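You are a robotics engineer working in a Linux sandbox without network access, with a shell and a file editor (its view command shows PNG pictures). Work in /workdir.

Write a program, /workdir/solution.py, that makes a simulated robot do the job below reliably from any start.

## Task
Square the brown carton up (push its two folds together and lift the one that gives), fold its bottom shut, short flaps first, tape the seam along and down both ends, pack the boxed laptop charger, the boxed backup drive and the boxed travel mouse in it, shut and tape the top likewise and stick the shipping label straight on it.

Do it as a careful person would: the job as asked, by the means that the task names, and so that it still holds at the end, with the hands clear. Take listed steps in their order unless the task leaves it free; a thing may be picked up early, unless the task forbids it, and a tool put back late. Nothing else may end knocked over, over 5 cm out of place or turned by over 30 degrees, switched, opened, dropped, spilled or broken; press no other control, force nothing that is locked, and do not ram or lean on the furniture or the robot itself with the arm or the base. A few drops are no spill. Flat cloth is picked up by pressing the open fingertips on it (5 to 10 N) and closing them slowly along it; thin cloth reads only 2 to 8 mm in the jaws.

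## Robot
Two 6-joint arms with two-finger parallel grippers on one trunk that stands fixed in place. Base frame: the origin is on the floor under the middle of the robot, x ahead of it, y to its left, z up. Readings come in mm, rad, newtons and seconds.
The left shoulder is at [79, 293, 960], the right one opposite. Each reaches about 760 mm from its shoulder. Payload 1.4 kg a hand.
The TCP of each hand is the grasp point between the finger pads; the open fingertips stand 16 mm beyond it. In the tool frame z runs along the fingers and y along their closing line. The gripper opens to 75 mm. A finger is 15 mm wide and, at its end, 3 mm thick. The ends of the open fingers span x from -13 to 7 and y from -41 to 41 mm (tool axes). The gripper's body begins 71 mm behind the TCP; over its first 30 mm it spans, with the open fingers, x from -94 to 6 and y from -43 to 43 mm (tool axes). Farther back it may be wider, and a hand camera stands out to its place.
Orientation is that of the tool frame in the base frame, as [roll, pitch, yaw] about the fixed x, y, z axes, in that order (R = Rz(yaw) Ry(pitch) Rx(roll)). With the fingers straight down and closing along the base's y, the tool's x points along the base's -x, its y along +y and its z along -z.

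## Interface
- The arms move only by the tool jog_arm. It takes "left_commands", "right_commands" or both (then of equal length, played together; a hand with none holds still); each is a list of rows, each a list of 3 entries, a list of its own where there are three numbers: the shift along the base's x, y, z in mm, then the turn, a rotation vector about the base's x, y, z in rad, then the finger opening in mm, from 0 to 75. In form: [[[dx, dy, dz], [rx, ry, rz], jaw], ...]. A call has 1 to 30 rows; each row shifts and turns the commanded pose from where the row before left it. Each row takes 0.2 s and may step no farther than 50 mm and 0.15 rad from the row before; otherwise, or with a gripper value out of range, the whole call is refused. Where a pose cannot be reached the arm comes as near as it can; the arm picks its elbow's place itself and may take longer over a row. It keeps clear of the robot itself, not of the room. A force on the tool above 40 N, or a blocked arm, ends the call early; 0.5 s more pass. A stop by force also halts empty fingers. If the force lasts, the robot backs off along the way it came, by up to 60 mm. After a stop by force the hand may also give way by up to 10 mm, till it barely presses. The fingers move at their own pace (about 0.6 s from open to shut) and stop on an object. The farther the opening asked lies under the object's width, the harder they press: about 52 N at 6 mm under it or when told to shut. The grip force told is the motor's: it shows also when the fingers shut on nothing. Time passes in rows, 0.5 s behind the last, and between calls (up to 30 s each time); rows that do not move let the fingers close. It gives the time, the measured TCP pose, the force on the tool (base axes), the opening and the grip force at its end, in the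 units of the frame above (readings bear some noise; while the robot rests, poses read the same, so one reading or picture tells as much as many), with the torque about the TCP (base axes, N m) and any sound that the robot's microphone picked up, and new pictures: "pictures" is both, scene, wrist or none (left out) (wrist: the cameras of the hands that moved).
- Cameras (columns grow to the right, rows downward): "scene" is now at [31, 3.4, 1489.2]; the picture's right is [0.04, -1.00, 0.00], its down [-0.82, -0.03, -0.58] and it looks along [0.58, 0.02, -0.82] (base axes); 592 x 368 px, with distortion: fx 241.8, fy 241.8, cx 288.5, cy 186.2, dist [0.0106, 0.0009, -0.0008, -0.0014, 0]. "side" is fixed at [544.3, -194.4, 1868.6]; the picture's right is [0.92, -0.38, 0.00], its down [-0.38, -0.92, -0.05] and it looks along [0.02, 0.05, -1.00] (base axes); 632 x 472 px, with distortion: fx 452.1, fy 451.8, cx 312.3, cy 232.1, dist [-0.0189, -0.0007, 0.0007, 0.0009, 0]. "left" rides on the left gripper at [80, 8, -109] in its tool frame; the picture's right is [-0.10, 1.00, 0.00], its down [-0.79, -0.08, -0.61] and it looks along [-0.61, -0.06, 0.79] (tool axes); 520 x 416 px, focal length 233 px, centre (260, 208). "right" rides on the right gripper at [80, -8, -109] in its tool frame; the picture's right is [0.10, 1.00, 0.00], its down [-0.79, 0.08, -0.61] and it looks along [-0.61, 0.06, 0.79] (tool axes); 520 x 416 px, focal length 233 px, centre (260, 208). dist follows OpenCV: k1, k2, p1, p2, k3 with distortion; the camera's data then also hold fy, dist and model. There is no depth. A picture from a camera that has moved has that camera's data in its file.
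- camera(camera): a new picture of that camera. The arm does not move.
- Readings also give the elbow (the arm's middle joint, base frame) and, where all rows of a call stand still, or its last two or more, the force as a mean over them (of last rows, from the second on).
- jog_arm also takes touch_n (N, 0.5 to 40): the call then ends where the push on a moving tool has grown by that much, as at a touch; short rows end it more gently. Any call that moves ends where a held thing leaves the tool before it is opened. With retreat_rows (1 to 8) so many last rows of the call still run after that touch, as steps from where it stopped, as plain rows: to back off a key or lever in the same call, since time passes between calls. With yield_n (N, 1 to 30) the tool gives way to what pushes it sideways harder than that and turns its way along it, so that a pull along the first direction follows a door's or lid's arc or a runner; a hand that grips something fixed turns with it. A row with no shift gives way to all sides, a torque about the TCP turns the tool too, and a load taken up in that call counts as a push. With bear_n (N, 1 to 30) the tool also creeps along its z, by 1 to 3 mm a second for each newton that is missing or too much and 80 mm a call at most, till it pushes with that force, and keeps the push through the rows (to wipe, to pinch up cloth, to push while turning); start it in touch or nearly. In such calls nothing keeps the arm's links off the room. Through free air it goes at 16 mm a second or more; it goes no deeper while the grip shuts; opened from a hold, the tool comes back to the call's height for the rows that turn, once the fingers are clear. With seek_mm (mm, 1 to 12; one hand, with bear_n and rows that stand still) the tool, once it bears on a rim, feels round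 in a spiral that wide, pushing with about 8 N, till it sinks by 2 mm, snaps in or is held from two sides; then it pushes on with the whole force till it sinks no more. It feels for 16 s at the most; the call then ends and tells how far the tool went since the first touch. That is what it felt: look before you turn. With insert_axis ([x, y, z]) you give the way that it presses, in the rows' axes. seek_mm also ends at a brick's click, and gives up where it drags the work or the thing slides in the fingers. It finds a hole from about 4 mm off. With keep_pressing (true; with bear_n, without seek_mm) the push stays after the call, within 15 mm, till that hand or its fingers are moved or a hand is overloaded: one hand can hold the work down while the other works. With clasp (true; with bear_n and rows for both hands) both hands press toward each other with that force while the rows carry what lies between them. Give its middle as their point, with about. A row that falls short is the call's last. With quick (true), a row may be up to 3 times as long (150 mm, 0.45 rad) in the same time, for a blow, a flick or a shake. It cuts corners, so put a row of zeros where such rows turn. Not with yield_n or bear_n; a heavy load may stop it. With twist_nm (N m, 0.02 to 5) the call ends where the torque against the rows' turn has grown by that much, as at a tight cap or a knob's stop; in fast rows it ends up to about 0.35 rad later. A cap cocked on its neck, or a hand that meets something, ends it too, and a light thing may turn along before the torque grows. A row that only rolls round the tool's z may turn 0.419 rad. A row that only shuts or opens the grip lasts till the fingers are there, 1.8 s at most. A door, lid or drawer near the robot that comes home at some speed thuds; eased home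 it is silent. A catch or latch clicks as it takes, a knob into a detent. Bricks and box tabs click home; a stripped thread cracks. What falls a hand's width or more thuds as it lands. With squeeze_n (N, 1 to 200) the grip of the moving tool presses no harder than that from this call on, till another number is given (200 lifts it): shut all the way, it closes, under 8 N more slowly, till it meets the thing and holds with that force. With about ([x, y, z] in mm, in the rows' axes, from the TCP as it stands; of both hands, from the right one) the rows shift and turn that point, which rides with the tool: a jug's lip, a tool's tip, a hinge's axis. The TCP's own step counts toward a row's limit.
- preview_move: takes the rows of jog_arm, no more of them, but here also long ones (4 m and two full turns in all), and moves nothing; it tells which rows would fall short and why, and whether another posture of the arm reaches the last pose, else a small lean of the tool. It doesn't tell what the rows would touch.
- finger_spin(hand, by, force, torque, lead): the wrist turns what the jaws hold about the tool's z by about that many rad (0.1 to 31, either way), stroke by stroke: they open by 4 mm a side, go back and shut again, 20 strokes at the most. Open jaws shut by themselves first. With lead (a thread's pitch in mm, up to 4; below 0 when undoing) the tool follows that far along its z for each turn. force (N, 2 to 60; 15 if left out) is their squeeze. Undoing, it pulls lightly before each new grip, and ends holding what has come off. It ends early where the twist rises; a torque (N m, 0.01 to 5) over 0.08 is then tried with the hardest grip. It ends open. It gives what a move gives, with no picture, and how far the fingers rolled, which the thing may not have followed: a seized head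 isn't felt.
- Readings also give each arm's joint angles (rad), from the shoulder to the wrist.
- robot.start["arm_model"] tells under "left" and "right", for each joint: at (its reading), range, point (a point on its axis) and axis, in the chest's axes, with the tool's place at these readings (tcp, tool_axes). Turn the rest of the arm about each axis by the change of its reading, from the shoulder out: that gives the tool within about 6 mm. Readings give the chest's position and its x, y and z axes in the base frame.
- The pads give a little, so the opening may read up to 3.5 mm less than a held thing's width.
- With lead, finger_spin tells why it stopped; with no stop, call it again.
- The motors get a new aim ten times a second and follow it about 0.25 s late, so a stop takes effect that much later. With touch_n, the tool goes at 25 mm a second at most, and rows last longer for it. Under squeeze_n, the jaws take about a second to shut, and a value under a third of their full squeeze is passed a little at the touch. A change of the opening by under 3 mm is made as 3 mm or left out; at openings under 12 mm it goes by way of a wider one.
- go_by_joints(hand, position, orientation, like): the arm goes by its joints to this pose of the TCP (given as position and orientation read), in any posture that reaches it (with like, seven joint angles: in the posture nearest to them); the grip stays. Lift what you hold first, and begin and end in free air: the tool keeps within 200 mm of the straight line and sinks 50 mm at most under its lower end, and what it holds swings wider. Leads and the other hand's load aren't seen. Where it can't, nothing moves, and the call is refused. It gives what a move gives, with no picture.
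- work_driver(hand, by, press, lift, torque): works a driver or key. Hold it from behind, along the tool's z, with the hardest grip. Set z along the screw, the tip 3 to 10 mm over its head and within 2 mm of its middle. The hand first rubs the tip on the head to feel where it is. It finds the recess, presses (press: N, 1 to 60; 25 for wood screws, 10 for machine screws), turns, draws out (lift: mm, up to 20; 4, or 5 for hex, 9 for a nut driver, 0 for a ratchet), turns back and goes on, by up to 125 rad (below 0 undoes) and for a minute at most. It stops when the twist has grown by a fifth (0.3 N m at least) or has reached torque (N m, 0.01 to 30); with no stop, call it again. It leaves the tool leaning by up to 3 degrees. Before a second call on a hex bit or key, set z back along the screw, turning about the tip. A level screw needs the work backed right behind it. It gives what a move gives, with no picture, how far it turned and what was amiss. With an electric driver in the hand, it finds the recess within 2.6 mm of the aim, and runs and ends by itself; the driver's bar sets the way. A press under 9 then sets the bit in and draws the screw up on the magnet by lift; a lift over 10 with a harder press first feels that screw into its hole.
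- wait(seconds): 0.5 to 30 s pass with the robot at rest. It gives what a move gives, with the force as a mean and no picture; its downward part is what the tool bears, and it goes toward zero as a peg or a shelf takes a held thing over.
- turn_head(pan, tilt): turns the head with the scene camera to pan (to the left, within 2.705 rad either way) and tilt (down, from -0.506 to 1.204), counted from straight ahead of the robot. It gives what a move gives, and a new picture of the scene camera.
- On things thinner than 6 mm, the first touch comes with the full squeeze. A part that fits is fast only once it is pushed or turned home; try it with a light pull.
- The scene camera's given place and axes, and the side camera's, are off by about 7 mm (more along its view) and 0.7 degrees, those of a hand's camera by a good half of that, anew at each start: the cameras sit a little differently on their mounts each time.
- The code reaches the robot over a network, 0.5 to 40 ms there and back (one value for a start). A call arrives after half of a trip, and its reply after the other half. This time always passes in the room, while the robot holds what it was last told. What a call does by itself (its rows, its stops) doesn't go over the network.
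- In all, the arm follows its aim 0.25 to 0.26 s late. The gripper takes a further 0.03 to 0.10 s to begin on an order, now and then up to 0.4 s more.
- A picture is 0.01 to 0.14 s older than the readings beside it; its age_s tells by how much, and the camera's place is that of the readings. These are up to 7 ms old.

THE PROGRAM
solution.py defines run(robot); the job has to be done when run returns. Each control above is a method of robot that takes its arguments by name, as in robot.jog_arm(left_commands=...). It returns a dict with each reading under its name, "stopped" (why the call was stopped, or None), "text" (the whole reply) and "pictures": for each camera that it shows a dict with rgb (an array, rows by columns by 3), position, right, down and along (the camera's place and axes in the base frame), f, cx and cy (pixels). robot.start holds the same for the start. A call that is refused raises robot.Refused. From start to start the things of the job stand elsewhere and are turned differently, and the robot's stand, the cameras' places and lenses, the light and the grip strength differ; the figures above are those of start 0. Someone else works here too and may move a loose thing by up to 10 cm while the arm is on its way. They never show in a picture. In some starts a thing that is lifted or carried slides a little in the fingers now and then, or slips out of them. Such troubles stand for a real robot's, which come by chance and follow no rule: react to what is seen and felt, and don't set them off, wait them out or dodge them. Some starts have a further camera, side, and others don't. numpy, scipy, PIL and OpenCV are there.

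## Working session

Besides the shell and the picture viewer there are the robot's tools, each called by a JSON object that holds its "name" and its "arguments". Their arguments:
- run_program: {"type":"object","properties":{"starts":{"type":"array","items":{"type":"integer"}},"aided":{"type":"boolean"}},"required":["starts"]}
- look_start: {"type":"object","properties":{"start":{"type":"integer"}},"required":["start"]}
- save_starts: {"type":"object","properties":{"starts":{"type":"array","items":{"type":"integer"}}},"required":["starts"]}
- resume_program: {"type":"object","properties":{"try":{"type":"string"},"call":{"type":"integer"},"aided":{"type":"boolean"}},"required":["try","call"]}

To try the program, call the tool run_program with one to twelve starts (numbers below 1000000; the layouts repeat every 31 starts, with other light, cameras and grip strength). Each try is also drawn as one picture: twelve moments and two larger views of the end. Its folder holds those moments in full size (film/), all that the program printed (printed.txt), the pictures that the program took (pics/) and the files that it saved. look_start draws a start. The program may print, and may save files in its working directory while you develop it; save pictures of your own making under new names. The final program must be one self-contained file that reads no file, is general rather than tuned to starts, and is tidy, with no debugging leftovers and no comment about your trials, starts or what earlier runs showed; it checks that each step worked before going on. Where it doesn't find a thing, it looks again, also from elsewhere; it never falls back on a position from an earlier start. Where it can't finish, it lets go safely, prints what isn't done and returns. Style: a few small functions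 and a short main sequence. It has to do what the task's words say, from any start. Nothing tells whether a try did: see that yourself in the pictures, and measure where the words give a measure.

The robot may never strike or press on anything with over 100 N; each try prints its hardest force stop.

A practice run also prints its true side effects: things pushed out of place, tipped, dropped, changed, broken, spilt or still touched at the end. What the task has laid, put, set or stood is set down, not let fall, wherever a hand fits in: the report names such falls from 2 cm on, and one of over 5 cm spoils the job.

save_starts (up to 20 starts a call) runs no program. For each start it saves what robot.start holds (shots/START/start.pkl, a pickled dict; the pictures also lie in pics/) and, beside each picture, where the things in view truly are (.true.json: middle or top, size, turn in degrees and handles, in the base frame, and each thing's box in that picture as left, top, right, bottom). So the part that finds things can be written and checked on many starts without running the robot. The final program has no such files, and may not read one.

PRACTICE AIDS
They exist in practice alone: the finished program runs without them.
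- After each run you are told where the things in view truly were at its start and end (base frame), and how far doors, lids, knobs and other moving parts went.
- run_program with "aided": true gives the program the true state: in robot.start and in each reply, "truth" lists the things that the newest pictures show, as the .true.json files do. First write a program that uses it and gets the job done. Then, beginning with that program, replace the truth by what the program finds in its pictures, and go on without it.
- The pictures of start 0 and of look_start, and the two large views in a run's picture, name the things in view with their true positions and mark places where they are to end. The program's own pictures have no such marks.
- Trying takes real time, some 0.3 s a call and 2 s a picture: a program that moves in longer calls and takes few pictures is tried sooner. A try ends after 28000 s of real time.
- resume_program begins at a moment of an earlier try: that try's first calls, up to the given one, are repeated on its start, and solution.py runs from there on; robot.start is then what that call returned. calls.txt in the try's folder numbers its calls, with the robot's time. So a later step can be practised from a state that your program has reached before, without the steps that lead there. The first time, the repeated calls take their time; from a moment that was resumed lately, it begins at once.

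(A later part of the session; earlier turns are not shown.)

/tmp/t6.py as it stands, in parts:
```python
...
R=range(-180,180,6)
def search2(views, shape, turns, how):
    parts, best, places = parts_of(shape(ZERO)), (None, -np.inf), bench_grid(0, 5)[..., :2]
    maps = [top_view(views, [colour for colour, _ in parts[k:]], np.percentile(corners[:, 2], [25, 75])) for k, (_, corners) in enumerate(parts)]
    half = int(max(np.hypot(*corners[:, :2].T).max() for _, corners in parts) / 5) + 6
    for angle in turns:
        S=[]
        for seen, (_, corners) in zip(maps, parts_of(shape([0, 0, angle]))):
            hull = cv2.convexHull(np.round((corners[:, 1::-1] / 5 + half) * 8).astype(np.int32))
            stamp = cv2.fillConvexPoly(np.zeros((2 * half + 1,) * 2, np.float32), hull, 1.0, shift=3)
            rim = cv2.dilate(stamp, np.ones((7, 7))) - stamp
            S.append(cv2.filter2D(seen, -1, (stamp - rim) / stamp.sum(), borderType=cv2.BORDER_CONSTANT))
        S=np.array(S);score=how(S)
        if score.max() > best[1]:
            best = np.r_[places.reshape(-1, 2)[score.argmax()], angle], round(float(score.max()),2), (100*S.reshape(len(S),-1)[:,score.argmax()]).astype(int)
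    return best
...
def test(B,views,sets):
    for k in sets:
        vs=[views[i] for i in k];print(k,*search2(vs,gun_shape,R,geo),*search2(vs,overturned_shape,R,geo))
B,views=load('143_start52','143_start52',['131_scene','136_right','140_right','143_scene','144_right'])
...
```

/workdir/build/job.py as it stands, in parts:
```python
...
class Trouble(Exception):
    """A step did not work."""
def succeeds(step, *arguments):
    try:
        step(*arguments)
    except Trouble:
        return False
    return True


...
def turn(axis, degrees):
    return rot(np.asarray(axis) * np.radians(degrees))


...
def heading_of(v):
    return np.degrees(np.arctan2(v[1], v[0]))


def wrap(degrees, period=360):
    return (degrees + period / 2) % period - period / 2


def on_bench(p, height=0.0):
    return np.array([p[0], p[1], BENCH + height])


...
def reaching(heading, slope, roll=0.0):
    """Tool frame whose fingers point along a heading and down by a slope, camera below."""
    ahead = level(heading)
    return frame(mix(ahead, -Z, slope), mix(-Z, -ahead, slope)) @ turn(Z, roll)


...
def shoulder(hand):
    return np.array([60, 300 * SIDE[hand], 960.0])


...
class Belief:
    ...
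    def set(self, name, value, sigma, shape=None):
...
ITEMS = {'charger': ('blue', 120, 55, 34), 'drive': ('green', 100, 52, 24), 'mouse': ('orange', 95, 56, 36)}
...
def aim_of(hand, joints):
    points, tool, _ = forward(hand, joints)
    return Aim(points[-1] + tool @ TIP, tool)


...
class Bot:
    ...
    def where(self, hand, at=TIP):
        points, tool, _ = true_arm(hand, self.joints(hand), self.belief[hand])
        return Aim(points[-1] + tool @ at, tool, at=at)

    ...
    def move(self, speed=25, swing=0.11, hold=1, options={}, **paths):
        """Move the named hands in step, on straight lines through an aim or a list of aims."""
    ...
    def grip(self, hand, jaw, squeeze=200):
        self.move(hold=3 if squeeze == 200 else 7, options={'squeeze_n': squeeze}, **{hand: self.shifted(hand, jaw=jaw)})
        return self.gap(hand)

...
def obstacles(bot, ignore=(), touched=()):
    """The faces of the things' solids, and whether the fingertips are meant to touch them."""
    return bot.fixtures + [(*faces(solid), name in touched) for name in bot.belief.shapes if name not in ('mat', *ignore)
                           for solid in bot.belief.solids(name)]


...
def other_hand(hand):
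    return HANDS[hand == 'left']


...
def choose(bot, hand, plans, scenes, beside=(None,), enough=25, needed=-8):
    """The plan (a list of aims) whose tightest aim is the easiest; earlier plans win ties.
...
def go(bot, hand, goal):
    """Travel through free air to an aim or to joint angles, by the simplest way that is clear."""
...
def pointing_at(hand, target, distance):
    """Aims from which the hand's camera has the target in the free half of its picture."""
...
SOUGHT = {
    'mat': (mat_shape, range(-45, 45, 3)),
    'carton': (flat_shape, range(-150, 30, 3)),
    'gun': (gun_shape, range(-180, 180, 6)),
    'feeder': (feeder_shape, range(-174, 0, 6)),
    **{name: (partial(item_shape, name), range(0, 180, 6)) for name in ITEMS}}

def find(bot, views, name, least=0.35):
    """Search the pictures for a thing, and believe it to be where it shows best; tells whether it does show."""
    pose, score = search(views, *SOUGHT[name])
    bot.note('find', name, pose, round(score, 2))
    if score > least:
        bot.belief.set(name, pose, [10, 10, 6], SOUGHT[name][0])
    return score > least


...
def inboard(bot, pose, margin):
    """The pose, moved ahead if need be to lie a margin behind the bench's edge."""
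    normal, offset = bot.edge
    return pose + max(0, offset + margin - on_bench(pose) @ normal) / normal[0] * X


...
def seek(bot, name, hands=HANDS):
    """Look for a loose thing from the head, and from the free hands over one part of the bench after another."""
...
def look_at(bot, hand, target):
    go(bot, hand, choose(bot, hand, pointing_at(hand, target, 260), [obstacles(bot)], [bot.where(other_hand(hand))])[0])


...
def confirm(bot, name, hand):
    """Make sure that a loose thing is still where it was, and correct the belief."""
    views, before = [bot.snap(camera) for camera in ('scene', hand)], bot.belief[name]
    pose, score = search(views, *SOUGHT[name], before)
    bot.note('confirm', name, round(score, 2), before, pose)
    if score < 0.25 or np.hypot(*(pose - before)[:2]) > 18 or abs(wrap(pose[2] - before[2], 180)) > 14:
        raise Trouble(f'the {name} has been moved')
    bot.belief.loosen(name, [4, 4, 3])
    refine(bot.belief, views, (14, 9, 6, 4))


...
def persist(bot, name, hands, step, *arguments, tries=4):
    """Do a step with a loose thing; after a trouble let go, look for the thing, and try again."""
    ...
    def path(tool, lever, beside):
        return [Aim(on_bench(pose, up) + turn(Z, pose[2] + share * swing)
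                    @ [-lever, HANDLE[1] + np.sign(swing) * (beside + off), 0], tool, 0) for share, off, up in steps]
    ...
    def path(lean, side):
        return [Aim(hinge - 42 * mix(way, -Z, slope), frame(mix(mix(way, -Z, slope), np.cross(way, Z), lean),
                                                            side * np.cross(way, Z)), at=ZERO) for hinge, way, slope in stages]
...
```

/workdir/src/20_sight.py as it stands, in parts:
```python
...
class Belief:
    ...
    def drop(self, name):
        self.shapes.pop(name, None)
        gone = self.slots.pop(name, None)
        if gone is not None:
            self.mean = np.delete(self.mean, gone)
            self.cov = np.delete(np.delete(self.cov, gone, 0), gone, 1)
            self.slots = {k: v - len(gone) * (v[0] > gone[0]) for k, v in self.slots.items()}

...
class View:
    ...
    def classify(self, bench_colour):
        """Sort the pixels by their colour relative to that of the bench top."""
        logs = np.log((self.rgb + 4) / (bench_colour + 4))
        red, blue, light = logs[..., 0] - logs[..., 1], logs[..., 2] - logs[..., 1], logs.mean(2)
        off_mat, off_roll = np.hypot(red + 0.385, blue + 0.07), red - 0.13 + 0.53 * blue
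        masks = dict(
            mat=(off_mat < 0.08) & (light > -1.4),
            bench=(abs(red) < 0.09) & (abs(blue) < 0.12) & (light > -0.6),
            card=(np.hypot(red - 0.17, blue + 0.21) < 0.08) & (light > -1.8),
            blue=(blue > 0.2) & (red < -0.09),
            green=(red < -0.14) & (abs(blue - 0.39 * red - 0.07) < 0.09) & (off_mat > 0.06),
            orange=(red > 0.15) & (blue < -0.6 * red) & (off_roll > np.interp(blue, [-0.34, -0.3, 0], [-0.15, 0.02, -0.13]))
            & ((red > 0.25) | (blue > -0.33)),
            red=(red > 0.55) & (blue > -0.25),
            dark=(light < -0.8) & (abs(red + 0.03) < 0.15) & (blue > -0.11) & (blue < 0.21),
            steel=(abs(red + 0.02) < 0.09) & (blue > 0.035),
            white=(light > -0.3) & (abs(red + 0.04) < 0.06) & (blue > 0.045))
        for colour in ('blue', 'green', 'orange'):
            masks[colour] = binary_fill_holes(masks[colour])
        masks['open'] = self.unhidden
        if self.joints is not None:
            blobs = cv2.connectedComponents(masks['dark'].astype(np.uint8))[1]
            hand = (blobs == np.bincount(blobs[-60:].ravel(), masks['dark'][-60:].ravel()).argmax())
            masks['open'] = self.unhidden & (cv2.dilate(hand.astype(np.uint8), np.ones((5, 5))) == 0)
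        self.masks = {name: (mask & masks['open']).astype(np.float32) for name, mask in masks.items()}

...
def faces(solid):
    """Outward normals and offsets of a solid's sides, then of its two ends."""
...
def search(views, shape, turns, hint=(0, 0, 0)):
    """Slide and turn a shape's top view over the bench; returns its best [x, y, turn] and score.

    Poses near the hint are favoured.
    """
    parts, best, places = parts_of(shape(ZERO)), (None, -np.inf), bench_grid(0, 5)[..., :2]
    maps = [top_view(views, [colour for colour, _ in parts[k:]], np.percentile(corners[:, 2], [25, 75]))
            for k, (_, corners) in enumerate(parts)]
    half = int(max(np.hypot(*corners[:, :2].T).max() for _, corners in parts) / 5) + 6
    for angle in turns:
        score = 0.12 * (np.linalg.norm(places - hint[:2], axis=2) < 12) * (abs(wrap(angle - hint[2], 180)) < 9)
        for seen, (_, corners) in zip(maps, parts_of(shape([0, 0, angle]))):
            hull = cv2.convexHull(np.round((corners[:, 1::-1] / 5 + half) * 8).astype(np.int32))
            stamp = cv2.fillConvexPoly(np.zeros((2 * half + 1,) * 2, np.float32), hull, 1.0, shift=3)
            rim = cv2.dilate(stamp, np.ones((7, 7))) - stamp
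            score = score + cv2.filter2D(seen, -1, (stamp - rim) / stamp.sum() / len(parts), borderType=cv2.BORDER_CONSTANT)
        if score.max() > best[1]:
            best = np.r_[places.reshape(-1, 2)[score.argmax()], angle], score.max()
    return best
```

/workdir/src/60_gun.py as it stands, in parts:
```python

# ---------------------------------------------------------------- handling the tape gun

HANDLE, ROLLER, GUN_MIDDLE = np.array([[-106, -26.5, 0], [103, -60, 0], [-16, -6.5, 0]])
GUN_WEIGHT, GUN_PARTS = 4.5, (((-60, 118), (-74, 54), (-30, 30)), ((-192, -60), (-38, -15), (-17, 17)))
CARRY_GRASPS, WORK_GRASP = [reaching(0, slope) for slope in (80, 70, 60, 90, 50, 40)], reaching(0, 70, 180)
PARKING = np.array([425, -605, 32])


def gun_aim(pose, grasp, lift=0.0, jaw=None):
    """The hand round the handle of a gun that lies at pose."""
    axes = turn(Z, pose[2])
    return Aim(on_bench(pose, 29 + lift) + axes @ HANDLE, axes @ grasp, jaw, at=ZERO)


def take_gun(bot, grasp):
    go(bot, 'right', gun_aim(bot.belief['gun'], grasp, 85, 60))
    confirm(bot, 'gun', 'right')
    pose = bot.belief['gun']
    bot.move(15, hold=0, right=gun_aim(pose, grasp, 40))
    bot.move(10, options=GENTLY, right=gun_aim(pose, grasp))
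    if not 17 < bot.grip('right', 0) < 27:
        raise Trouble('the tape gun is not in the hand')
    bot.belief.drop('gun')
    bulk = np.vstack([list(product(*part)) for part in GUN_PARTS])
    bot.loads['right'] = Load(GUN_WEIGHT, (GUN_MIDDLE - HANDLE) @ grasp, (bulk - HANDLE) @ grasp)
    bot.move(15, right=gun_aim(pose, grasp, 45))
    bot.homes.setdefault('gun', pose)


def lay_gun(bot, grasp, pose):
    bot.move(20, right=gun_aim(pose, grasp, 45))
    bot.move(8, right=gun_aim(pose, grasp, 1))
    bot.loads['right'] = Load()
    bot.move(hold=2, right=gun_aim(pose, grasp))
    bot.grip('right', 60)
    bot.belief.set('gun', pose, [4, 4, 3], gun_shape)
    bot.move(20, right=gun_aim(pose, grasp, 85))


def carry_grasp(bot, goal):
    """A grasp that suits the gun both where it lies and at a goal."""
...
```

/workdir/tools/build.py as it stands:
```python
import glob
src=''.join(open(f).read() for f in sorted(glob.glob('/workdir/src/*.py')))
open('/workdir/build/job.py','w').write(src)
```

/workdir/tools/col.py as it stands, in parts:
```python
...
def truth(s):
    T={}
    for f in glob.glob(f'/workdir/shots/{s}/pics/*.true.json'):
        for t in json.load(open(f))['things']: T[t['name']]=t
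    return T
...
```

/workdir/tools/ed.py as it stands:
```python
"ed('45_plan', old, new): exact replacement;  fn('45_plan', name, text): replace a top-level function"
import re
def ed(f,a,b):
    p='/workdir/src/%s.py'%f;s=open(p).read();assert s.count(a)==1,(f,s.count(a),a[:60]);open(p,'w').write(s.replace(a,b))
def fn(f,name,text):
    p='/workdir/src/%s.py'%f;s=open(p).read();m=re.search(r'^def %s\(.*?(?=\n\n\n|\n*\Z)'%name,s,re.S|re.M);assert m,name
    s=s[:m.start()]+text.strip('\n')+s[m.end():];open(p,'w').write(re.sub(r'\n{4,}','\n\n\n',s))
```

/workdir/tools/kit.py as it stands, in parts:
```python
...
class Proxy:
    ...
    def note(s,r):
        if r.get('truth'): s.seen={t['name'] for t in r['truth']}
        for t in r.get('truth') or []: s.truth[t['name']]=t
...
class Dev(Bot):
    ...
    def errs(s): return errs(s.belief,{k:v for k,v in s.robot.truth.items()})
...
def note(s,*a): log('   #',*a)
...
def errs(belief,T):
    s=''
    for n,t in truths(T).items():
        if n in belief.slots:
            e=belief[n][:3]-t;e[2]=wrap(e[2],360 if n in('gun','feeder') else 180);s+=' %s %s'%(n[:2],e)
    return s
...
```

View /tmp/o.png

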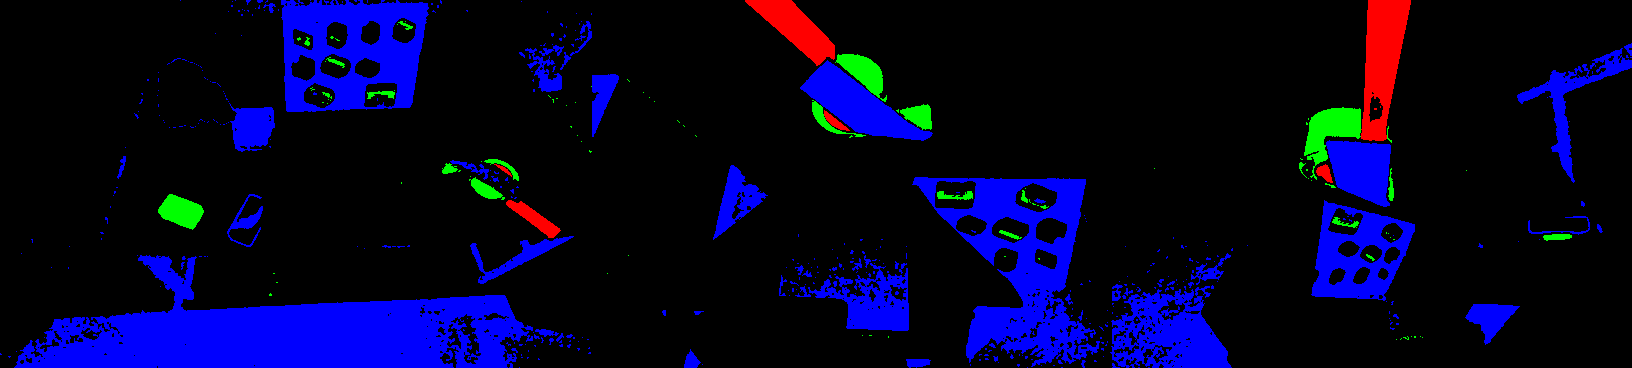

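```bash
cd /workdir; python3 - <<'EOF'
import sys; sys.path.insert(0,'tools')
from ed import *
ed('20_sight','''steel=(abs(red + 0.02) < 0.09) & (blue > 0.035),''','''steel=(abs(red) < 0.1) & (blue > np.interp(light, [-0.7, -0.4], [-0.08, 0.035])),''')
ed('20_sight','''        score = 0.12 * (np.linalg.norm(places - hint[:2], axis=2) < 12) * (abs(wrap(angle - hint[2], 180)) < 9)
''','''        score = 1
''')
ed('20_sight','''            score = score + cv2.filter2D(seen, -1, (stamp - rim) / stamp.sum() / len(parts), borderType=cv2.BORDER_CONSTANT)
''','''            match = cv2.filter2D(seen, -1, (stamp - rim) / stamp.sum(), borderType=cv2.BORDER_CONSTANT)
            score = score * np.maximum(match, 0) ** (1 / len(parts))
        score += 0.12 * (np.linalg.norm(places - hint[:2], axis=2) < 12) * (abs(wrap(angle - hint[2], 180)) < 9)
''')
ed('50_survey','''    'mat': (mat_shape, range(-45, 45, 3)),
    'carton': (flat_shape, range(-150, 30, 3)),
    'gun': (gun_shape, range(-180, 180, 6)),
    'feeder': (feeder_shape, range(-174, 0, 6)),
    **{name: (partial(item_shape, name), range(0, 180, 6)) for name in ITEMS}}''','''    'mat': ([mat_shape], range(-45, 45, 3)),
    'carton': ([flat_shape], range(-150, 30, 3)),
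    'gun': ([gun_shape, overturned_shape], range(-180, 180, 6)),
    'feeder': ([feeder_shape], range(-174, 0, 6)),
    **{name: ([partial(item_shape, name)], range(0, 180, 6)) for name in ITEMS}}''')
ed('50_survey','''    pose, score = search(views, *SOUGHT[name])
    bot.note('find', name, pose, round(score, 2))
    if score > least:
        bot.belief.set(name, pose, [10, 10, 6], SOUGHT[name][0])''','''    shapes, turns = SOUGHT[name]
    shape, pose, score = max(((shape, *search(views, shape, turns)) for shape in shapes), key=lambda found: found[2])
    bot.note('find', name, pose, round(score, 2), shapes.index(shape))
    if score > least:
        bot.belief.set(name, pose, [10, 10, 6], shape)''')
ed('50_survey','''    pose, score = search(views, *SOUGHT[name], before)''','''    pose, score = search(views, bot.belief.shapes[name], SOUGHT[name][1], before)''')
ed('50_survey','''    go(bot, hand, choose(bot, hand, pointing_at(hand, target, 260), [obstacles(bot)], [bot.where(other_hand(hand))])[0])''','''    go(bot, hand, choose(bot, hand, pointing_at(hand, target, 260), [obstacles(bot)], [bot.where(other_hand(hand))])[0])''')
EOF
grep -n "SOUGHT" src/*.py | grep -v "^src/50"; grep -n "park_gun\|fetch_gun\|HANDLE\|gun_aim" src/*.py | grep -v "^src/60"; python3 tools/build.py; sed -i 's/def search2/def unused/; s/\*search2(vs,gun_shape,R,geo),\*search2(vs,overturned_shape,R,geo)/*search(vs,gun_shape,R),*search(vs,overturned_shape,R)/' /tmp/t6.py; python3 /tmp/t6.py; grep -h "find feeder\|find gun" runs/136_*/log.txt | head -20
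```

```text
src/70_pack.py:85:    bot.belief.set(name, spot, [5, 5, 4], SOUGHT[name][0])
src/62_square.py:106:    persist(bot, 'gun', ['right'], park_gun)
src/66_tape.py:18:    return Aim(point, np.column_stack([x, y, np.cross(x, y)]) @ WORK_GRASP, None, force, WORK_GRASP.T @ (ROLLER - HANDLE))
src/66_tape.py:29:    return [(*faces(slab('red', tcp_of(aim) + axes @ (middle - HANDLE - half * Z), *(axes * half * [1, 1, 2]).T)), False)
src/66_tape.py:108:    fetch_gun(bot)
src/66_tape.py:120:    bot.travel(right=gun_aim(park, WORK_GRASP, 120))
[0] [ 470. -585.   18.] 0.015089382 [ 485. -590.   36.] 0.41719675
[1] [ 470. -595.    6.] 0.029073603 [ 480. -590.   42.] 0.39563632
[0, 1] [ 475. -585.   18.] 0.025685014 [ 480. -595.   36.] 0.49265268
[0, 2] [ 475. -585.   18.] 0.017722815 [ 475. -600.   36.] 0.49146602
[3, 4] [ 465. -590.   18.] 0.06259814 [ 480. -595.   36.] 0.45500538
[0] [ 465. -550.   78.] 0.11525619 [ 460. -555.  102.] 0.33711922
[0, 1] [ 460. -560.   78.] 0.08280751 [ 455. -555.  102.] 0.45317832
[0, 1, 2] [ 455. -555.   78.] 0.074424766 [ 455. -555.  102.] 0.47846043
[0] [ 425. -610.   30.] 0.4931859 [ 440. -625.   48.] 0.2206291
[0, 1] [ 425. -610.   30.] 0.6034989 [ 435. -625.   48.] 0.26775864
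[2] [ 570. -570.  -18.] 0.48044637 [ 570. -590.    0.] 0.24962893
[2, 3] [ 570. -570.  -18.] 0.5506564 [ 575. -590.    0.] 0.27834466
   # find gun [ 545. -575.  -24.] 0.55
   # find feeder [545. 100. -96.] 0.76
   # find gun [ 425. -610.   36.] 0.58
   # find gun [ 570. -440.  114.] 0.53
   # find gun [ 570. -440.  114.] 0.55
   # find gun [ 570. -440.  114.] 0.55
   # find gun [ 540. -565.    0.] 0.56
   # find feeder [665.  65. -90.] 0.74
   # find gun [ 575. -535.    0.] 0.56
   # find feeder [670.  75. -90.] 0.71
   # find gun [ 530. -535.   24.] 0.6
   # find feeder [ 590.  100. -126.] 0.73
   # find gun [ 570. -465.   24.] 0.6
   # find feeder [ 665.  160. -102.] 0.74
   # find gun [ 560. -540.    0.] 0.61
   # find feeder [660.  65. -90.] 0.68
   # find gun [ 605. -560.  102.] 0.54
   # find gun [ 605. -560.  102.] 0.53
   # find gun [ 605. -560.  102.] 0.54
   # find gun [ 215. -535.  -36.] 0.46
```

```bash
cd /workdir; python3 - <<'EOF'
import sys; sys.path.insert(0,'tools')
from ed import *
ed('70_pack','SOUGHT[name][0])','partial(item_shape, name))')
open('src/60_gun.py','w').write('''

# ---------------------------------------------------------------- handling the tape gun

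HANDLE, ROLLER, GUN_MIDDLE = np.array([[-106, -26.5, 0], [103, -60, 0], [-16, -6.5, 0]])
OVERTURNED_HANDLE = np.array([-135, 26.5, -6])
GUN_WEIGHT, GUN_PARTS = 4.5, (((-60, 118), (-74, 54), (-30, 30)), ((-192, -60), (-38, -15), (-17, 17)))
CARRY_GRASPS, WORK_GRASP = [reaching(0, slope) for slope in (80, 70, 60, 90, 50, 40)], reaching(0, 70, 180)
PARKING = np.array([425, -605, 32])


def handle_of(bot):
    """Where the gun is taken as it lies, in its own axes."""
    return HANDLE if bot.belief.shapes['gun'] is gun_shape else OVERTURNED_HANDLE


def gun_aim(pose, grasp, lift=0.0, jaw=None, handle=HANDLE):
    """The hand round the handle of a gun that lies at pose."""
    axes = turn(Z, pose[2])
    return Aim(on_bench(pose, 29 + lift) + axes @ handle, axes @ grasp, jaw, at=ZERO)


def gun_load(grasp, handle):
    mirror, bulk = [1, -np.sign(handle[1]), 1], np.vstack([list(product(*part)) for part in GUN_PARTS])
    return Load(GUN_WEIGHT, (GUN_MIDDLE * mirror - handle) @ grasp, (bulk * mirror - handle) @ grasp)


def take_gun(bot, grasp):
    handle = handle_of(bot)
    go(bot, 'right', gun_aim(bot.belief['gun'], grasp, 85, 60, handle))
    confirm(bot, 'gun', 'right')
    pose = bot.belief['gun']
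    bot.homes.setdefault('gun', pose)
    bot.move(15, hold=0, right=gun_aim(pose, grasp, 40, None, handle))
    bot.move(10, options=GENTLY, right=gun_aim(pose, grasp, 0, None, handle))
    if not 17 < bot.grip('right', 0) < 27:
        raise Trouble('the tape gun is not in the hand')
    bot.belief.drop('gun')
    bot.loads['right'] = gun_load(grasp, handle)
    bot.move(15, right=gun_aim(pose, grasp, 45, None, handle))


def lay_gun(bot, grasp, pose):
    bot.move(20, right=gun_aim(pose, grasp, 45))
    bot.move(8, right=gun_aim(pose, grasp, 1))
    bot.loads['right'] = Load()
    bot.move(hold=2, right=gun_aim(pose, grasp))
    bot.grip('right', 60)
    bot.belief.set('gun', pose, [4, 4, 3], gun_shape)
    bot.move(20, right=gun_aim(pose, grasp, 85))


def carry_grasp(bot, goals):
    """A grasp that suits the gun where it lies and at some goals."""
    poses = [bot.belief['gun'], *goals]
    plans = ([gun_aim(pose, grasp, lift, 60, handle_of(bot)) for pose in poses for lift in (0, 85)] for grasp in CARRY_GRASPS)
    return turn(Z, -poses[0][2]) @ choose(bot, 'right', plans, [obstacles(bot, ['gun'])], enough=10, needed=0)[0].tool


def spin_gun(bot):
    """Swing the gun's handle toward the robot with a fingertip; the gun pivots on its roll."""
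    pose, handle = bot.belief['gun'], handle_of(bot)
    swing = np.clip(wrap(heading_of(on_bench(pose) - shoulder('right')) - pose[2]), -70, 70)
    steps = [(0, 10, 75), (0, 10, 28), *((share, 0, 28) for share in np.linspace(0, 1, 5)), (1, 10, 75)]

    def path(tool, lever, beside):
        return [Aim(on_bench(pose, up) + turn(Z, pose[2] + share * swing)
                    @ [-lever, handle[1] + np.sign(swing) * (beside + off), handle[2]], tool, 0) for share, off, up in steps]
    scenes = [obstacles(bot, ['gun']) + [(*faces(solid), True) for solid in bot.belief.shapes['gun'](pose + share * swing * Z)]
              for share, _, _ in steps]
    aims = choose(bot, 'right', (path(*way) for way in product(TOOLS, (120, 85), (24, 34, 44))), scenes, enough=6)
    go(bot, 'right', aims[0])
    bot.move(10, options=GENTLY, right=aims[1:])
    seek(bot, 'gun', ['right'])


def pick_gun(bot, *goals):
    """Take the gun up, after spinning it if it lies awkwardly; gives the grasp."""
    for _ in range(2):
        if not succeeds(carry_grasp, bot, goals):
            spin_gun(bot)
    grasp = carry_grasp(bot, goals)
    take_gun(bot, grasp)
    return grasp


def right_gun(bot):
    """Turn an overturned gun back: let it hang loosely by its handle, and swing the hand across it."""
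    slope = np.arcsin(-pick_gun(bot)[2, 2])
    swing = [aim_of('right', np.array([-0.55, 0.45, 1.05, 1.47, np.pi / 2 + angle, np.pi / 2]))
             for angle in np.linspace(-min(slope, 1.4), 1.4, 7)]
    go(bot, 'right', swing[0])
    bot.grip('right', 0, 9)
    bot.move(right=swing[1:])
    bot.grip('right', 0)
    bot.loads['right'] = gun_load(WORK_GRASP, OVERTURNED_HANDLE * [1, -1, 0])
    place = inboard(bot, PARKING, 85)
    go(bot, 'right', gun_aim(place, WORK_GRASP, 80))
    lay_gun(bot, WORK_GRASP, place)
    seek(bot, 'gun', ['right'])


def move_gun(bot, goal):
    """Carry the gun to a pose, unless it lies there."""
    if handle_of(bot) is OVERTURNED_HANDLE:
        right_gun(bot)
    start = bot.belief['gun']
    if np.linalg.norm(np.r_[goal[:2] - start[:2], 2 * wrap(goal[2] - start[2])]) > 25:
        grasp = pick_gun(bot, goal)
        go(bot, 'right', gun_aim(goal, grasp, 60))
        lay_gun(bot, grasp, goal)


def park_gun(bot):
    """Lay the gun out of the carton's way, turned so that the hand can take it to work with it."""
    move_gun(bot, inboard(bot, PARKING, 85))


def fetch_gun(bot):
    park_gun(bot)
    take_gun(bot, WORK_GRASP)


def return_gun(bot):
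    move_gun(bot, bot.homes['gun'])
    confirm(bot, 'gun', 'right')
    go(bot, 'right', REST)
''')
ed('50_survey','''    go(bot, hand, choose(bot, hand, pointing_at(hand, target, 260), [obstacles(bot)], [bot.where(other_hand(hand))])[0])''','''    plans = pointing_at(hand, target, 260)
    go(bot, hand, choose(bot, hand, plans, [obstacles(bot)], [bot.where(other_hand(hand))], needed=0)[0])''')
EOF
grep -n "look_at" src/*.py; grep -h -A0 "ease .* (.*, [3-6]5, 0)" runs/136_*/log.txt | awk '{print $4}' | sort -n | uniq -c | head
tools/sol <<'EOF'
seek(b,'gun',['right'])
log(b.belief.shapes['gun'].__name__,b.errs())
persist(b,'gun',['right'],return_gun)
log(b.errs(),b.robot.truth['red tape gun'])
EOF
```

```text
src/50_survey.py:97:        if succeeds(look_at, bot, hand, spot):
src/50_survey.py:106:def look_at(bot, hand, target):
src/50_survey.py:141:        look_at(bot, hand, on_bench(bot.belief['carton'], 90))
src/72_label.py:43:    look_at(bot, 'left', on_bench(bot.belief['feeder'], FEEDER_TOP))
    101 
      1 6
      1 8
    100 25
```

{"name": "resume_program", "arguments": {"try": "143_start52", "call": 106, "aided": true}}

```text
start 52: the program ran to its end; ended at 304 s after 55 calls; force stops 0; side effects: none; picture: runs/145_start52/film.png
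truly, at the start (base frame, mm): boxed laptop charger middle [398.0, 80.0, 757.0], turned 154.0 degrees; brown carton inside top [460.0, -165.0, 818.0], turned -90.0 degrees; boxed backup drive middle [543.0, 112.0, 752.0], turned -67.0 degrees; boxed travel mouse middle [430.0, 260.0, 758.0], turned 65.0 degrees; shipping label middle [664.0, 70.0, 815.0], turned -90.0 degrees; brown carton left bottom flap middle [420.0, -135.0, 748.0], turned to 0.0 degrees (shut 90.0, open 0.0); brown carton front bottom flap middle [416.0, -165.0, 742.0], turned to 0.0 degrees (shut 90.0, open 0.0); brown carton left wall middle [500.0, -135.0, 748.0], turned to 2.0 degrees (shut 90.0, open 0.0); brown carton back bottom flap middle [416.0, -315.0, 751.0], turned to 0.0 degrees (shut 90.0, open 0.0); brown carton back wall middle [500.0, -315.0, 751.0], turned to 178.0 degrees (shut 90.0, open 0.0); brown carton left top flap middle [580.0, -135.0, 748.0], turned to 0.0 degrees (shut 90.0, open 0.0); brown carton front top flap middle [584.0, -165.0, 742.0], turned to 0.0 degrees (shut 90.0, open 0.0); brown carton back top flap middle [584.0, -315.0, 751.0], turned to 0.0 degrees (shut 90.0, open 0.0); label feeder middle [690.0, 70.0, 777.0], turned -90.0 degrees
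truly, at the end (base frame, mm): boxed laptop charger middle [398.0, 80.0, 757.0], turned 154.0 degrees; brown carton inside top [460.0, -165.0, 818.0], turned -90.0 degrees; boxed backup drive middle [543.0, 112.0, 752.0], turned -67.0 degrees; boxed travel mouse middle [430.0, 260.0, 758.0], turned 65.0 degrees; shipping label middle [664.0, 70.0, 815.0], turned -90.0 degrees
truly, parts that move: brown carton left bottom flap turns from 90 (shut) to 0 (open) degrees: 0 at the start, 0 to 0 on the way, 0 at the end; brown carton front bottom flap turns from 90 (shut) to 0 (open) degrees: 0 at the start, 0 to 0 on the way, 0 at the end; brown carton left wall turns from 90 (shut) to 0 (open) degrees: 2 at the start, 2 to 2 on the way, 2 at the end; brown carton back bottom flap turns from 90 (shut) to 0 (open) degrees: 0 at the start, 0 to 0 on the way, 0 at the end; brown carton back wall turns from 90 (shut) to 0 (open) degrees: 178 at the start, 178 to 178 on the way, 178 at the end; brown carton left top flap turns from 90 (shut) to 0 (open) degrees: 0 at the start, 0 to 0 on the way, 0 at the end; brown carton front top flap turns from 90 (shut) to 0 (open) degrees: 0 at the start, 0 to 0 on the way, 0 at the end; brown carton back top flap turns from 90 (shut) to 0 (open) degrees: 0 at the start, 0 to 0 on the way, 0 at the end
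```

```bash
cd /workdir; cut -c1-170 runs/145*/log.txt
```

```text
   ? right joints allow a turn about the tool's z of: [1.92, -2.094]
go:935 195 r [ 439 -297 1333] e [ 0  3 -5] [1 1 0] F [1 0 0] g60 
   # ease right 25 (-10, 55, 0)
go:935 201 r [ 342 -569  960] e [ 1 -3  2] [-1  0 -1] F [-1  2 -1] g75 
go:935 207 r [ 440 -299 1334] e [ 0  1 -4] [-1  1  1] F [-1  0 -1] g75 
   # find gun [ 480. -595.   36.] 0.5 1
   # fit seek gun 0.65 [ 478.1 -590.9   38.5] 
overturned_shape  ch [-2.4 -4.4 -0.1] dr [-2.  -5.3 -0.6] mo [-1.2 -3.7 -0.5] fe [-2.3 -6.1 -0.2] ca [-3.4 -5.6 -0.5] gu [  6.2 -18.5  -0.5]
   # ease right 10 (38, 80, 0)
   # ease right 10 (38, 80, 0)
   # ease right 10 (38, 80, 0)
go:935 213 r [ 355 -656  850] e [ 0 -2  2] [-1  0 -1] F [-2  1 -1] g60 
   # confirm gun 0.64 [ 478.1 -590.9   38.5] [ 480. -585.   42.]
   # fit confirm gun 0.54 [ 478.4 -590.5   38.7] 
take_gun:1171 217 r [ 354 -654  807] e [-3  0  4] [ 0  1 -1] F [0 0 1] g60 
take_gun:1172 219 r [ 354 -655  766] e [-2 -1  3] [ 0  1 -1] F [0 0 1] g60 
take_gun:1173 220 r [ 354 -655  765] e [-2 -1  2] [0 0 0] F [0 0 3] g22 
take_gun:1177 222 r [ 356 -655  803] e [-1 -1 -5] [0 0 0] F [ 0  0 -6] g22 
go:935 230 r [ 487 -343 1211] e [0 0 0] [-1 -1  0] F [ 0  2 -5] g22 
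right_gun:1230 232 r [ 487 -343 1209] e [ 0 -1 -1] [0 0 0] F [ 1 -2 -3] g22 
right_gun:1231 239 r [ 312 -656 1128] e [ 1  0 -4] [1 1 1] F [ 3  0 -3] g22 
right_gun:1232 241 r [ 310 -655 1127] e [ 0  1 -5] [1 1 1] F [ 1  0 -4] g22 
go:934 245 r [ 359 -756  946] e [ 0 -3  3] [-1  0 -1] F [-1  2 -4] g22 !!1
go:935 247 r [ 348 -684  846] e [-2  0 -3] [0 0 0] F [ 2 -3 -4] g22 
lay_gun:1181 248 r [ 348 -685  818] e [-1 -2  4] [0 0 0] F [-1  0 -3] g22 
lay_gun:1182 250 r [ 351 -683  777] e [2 1 7] [ 0 -1  0] F [-1  1 -2] g22 
lay_gun:1184 251 r [ 352 -683  775] e [3 1 6] [ 0 -1  0] F [-1  1  0] g22 
lay_gun:1185 253 r [ 351 -685  772] e [ 2 -1  3] [ 0 -1  0] F [-1  2  1] g60 
lay_gun:1187 255 r [ 350 -682  850] e [ 1  1 -4] [1 0 0] F [ 0  1 -1] g60 
go:935 261 r [ 441 -299 1333] e [ 1  1 -4] [1 1 0] F [0 0 2] g60 
   # ease right 25 (-15, 55, 0)
go:935 267 r [ 288 -572  960] e [-1 -3  1] [-1  0 -1] F [0 0 0] g75 
go:935 273 r [ 439 -299 1332] e [ 0  1 -6] [0 1 1] F [1 0 2] g75 
   # find gun [ 445. -590.   36.] 0.57 0
   # fit seek gun 0.72 [ 449.1 -591.9   33.5] 
   # ease right 10 (33, 80, 0)
   # ease right 10 (33, 80, 0)
   # ease right 10 (33, 80, 0)
go:935 279 r [ 375 -674  857] e [ 0 -2  3] [-1  0 -1] F [-1  1  1] g60 
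   # confirm gun 0.68 [ 449.1 -591.9   33.5] [ 455. -595.   30.]
   # fit confirm gun 0.61 [ 448.9 -592.1   33.3] 
take_gun:1171 283 r [ 371 -671  812] e [-3  1  3] [ 0  1 -1] F [0 1 0] g60 
take_gun:1172 285 r [ 372 -674  773] e [-3 -1  4] [ 0  0 -1] F [1 0 1] g60 
take_gun:1173 287 r [ 373 -673  771] e [-2  0  2] [ 0  0 -1] F [ 1 -1  4] g22 
take_gun:1177 288 r [ 373 -673  809] e [-1  0 -5] [ 0  0 -1] F [ 0  0 -5] g22 
go:935 290 r [ 455 -571  826] e [ 2  1 -3] [1 0 1] F [ 2 -2 -4] g22 
lay_gun:1181 291 r [ 456 -570  818] e [2 2 4] [0 0 1] F [ 0  1 -4] g22 
lay_gun:1182 293 r [ 455 -571  775] e [2 1 5] [ 0 -1  1] F [-1  0 -4] g22 
lay_gun:1184 294 r [ 452 -571  770] e [-2  0  1] [0 0 1] F [-1  1 -2] g22 
lay_gun:1185 296 r [ 452 -571  770] e [-2  0  1] [0 0 0] F [0 0 0] g60 
lay_gun:1187 298 r [ 453 -572  849] e [-1  0 -5] [0 0 0] F [ 0  0 -1] g60 
   # confirm gun 0.68 [ 559.7 -545.5   -0.1] [ 555. -545.    0.]
   # fit confirm gun 0.62 [ 558.7 -543.7    1.2] 
go:935 304 r [ 440 -300 1333] e [ 1  0 -5] [-1  1  0] F [1 1 3] g60 
 ch [-2.6 -4.6 -0.1] dr [-2.2 -5.6 -0.7] mo [-1.2 -4.2 -0.5] fe [-2.5 -6.5 -0.2] ca [-3.6 -5.9 -0.5] gu [-8.6 -5.8  0.2] {'name': 'red tape gun', 'centre': [529.0, -548.0
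```

```bash
cd /workdir; python3 - <<'EOF'
import sys; sys.path.insert(0,'tools')
from ed import *
ed('50_survey','''def look_at(bot, hand, target):''','''def look_at(bot, hand, target, needed=-8):''')
ed('50_survey','''[bot.where(other_hand(hand))], needed=0)[0])''','''[bot.where(other_hand(hand))], needed=needed)[0])''')
ed('50_survey','''succeeds(look_at, bot, hand, spot)''','''succeeds(look_at, bot, hand, spot, 5)''')
EOF
tools/sol <<'EOF'
steps(b)
EOF
```

```text
(no output)
```

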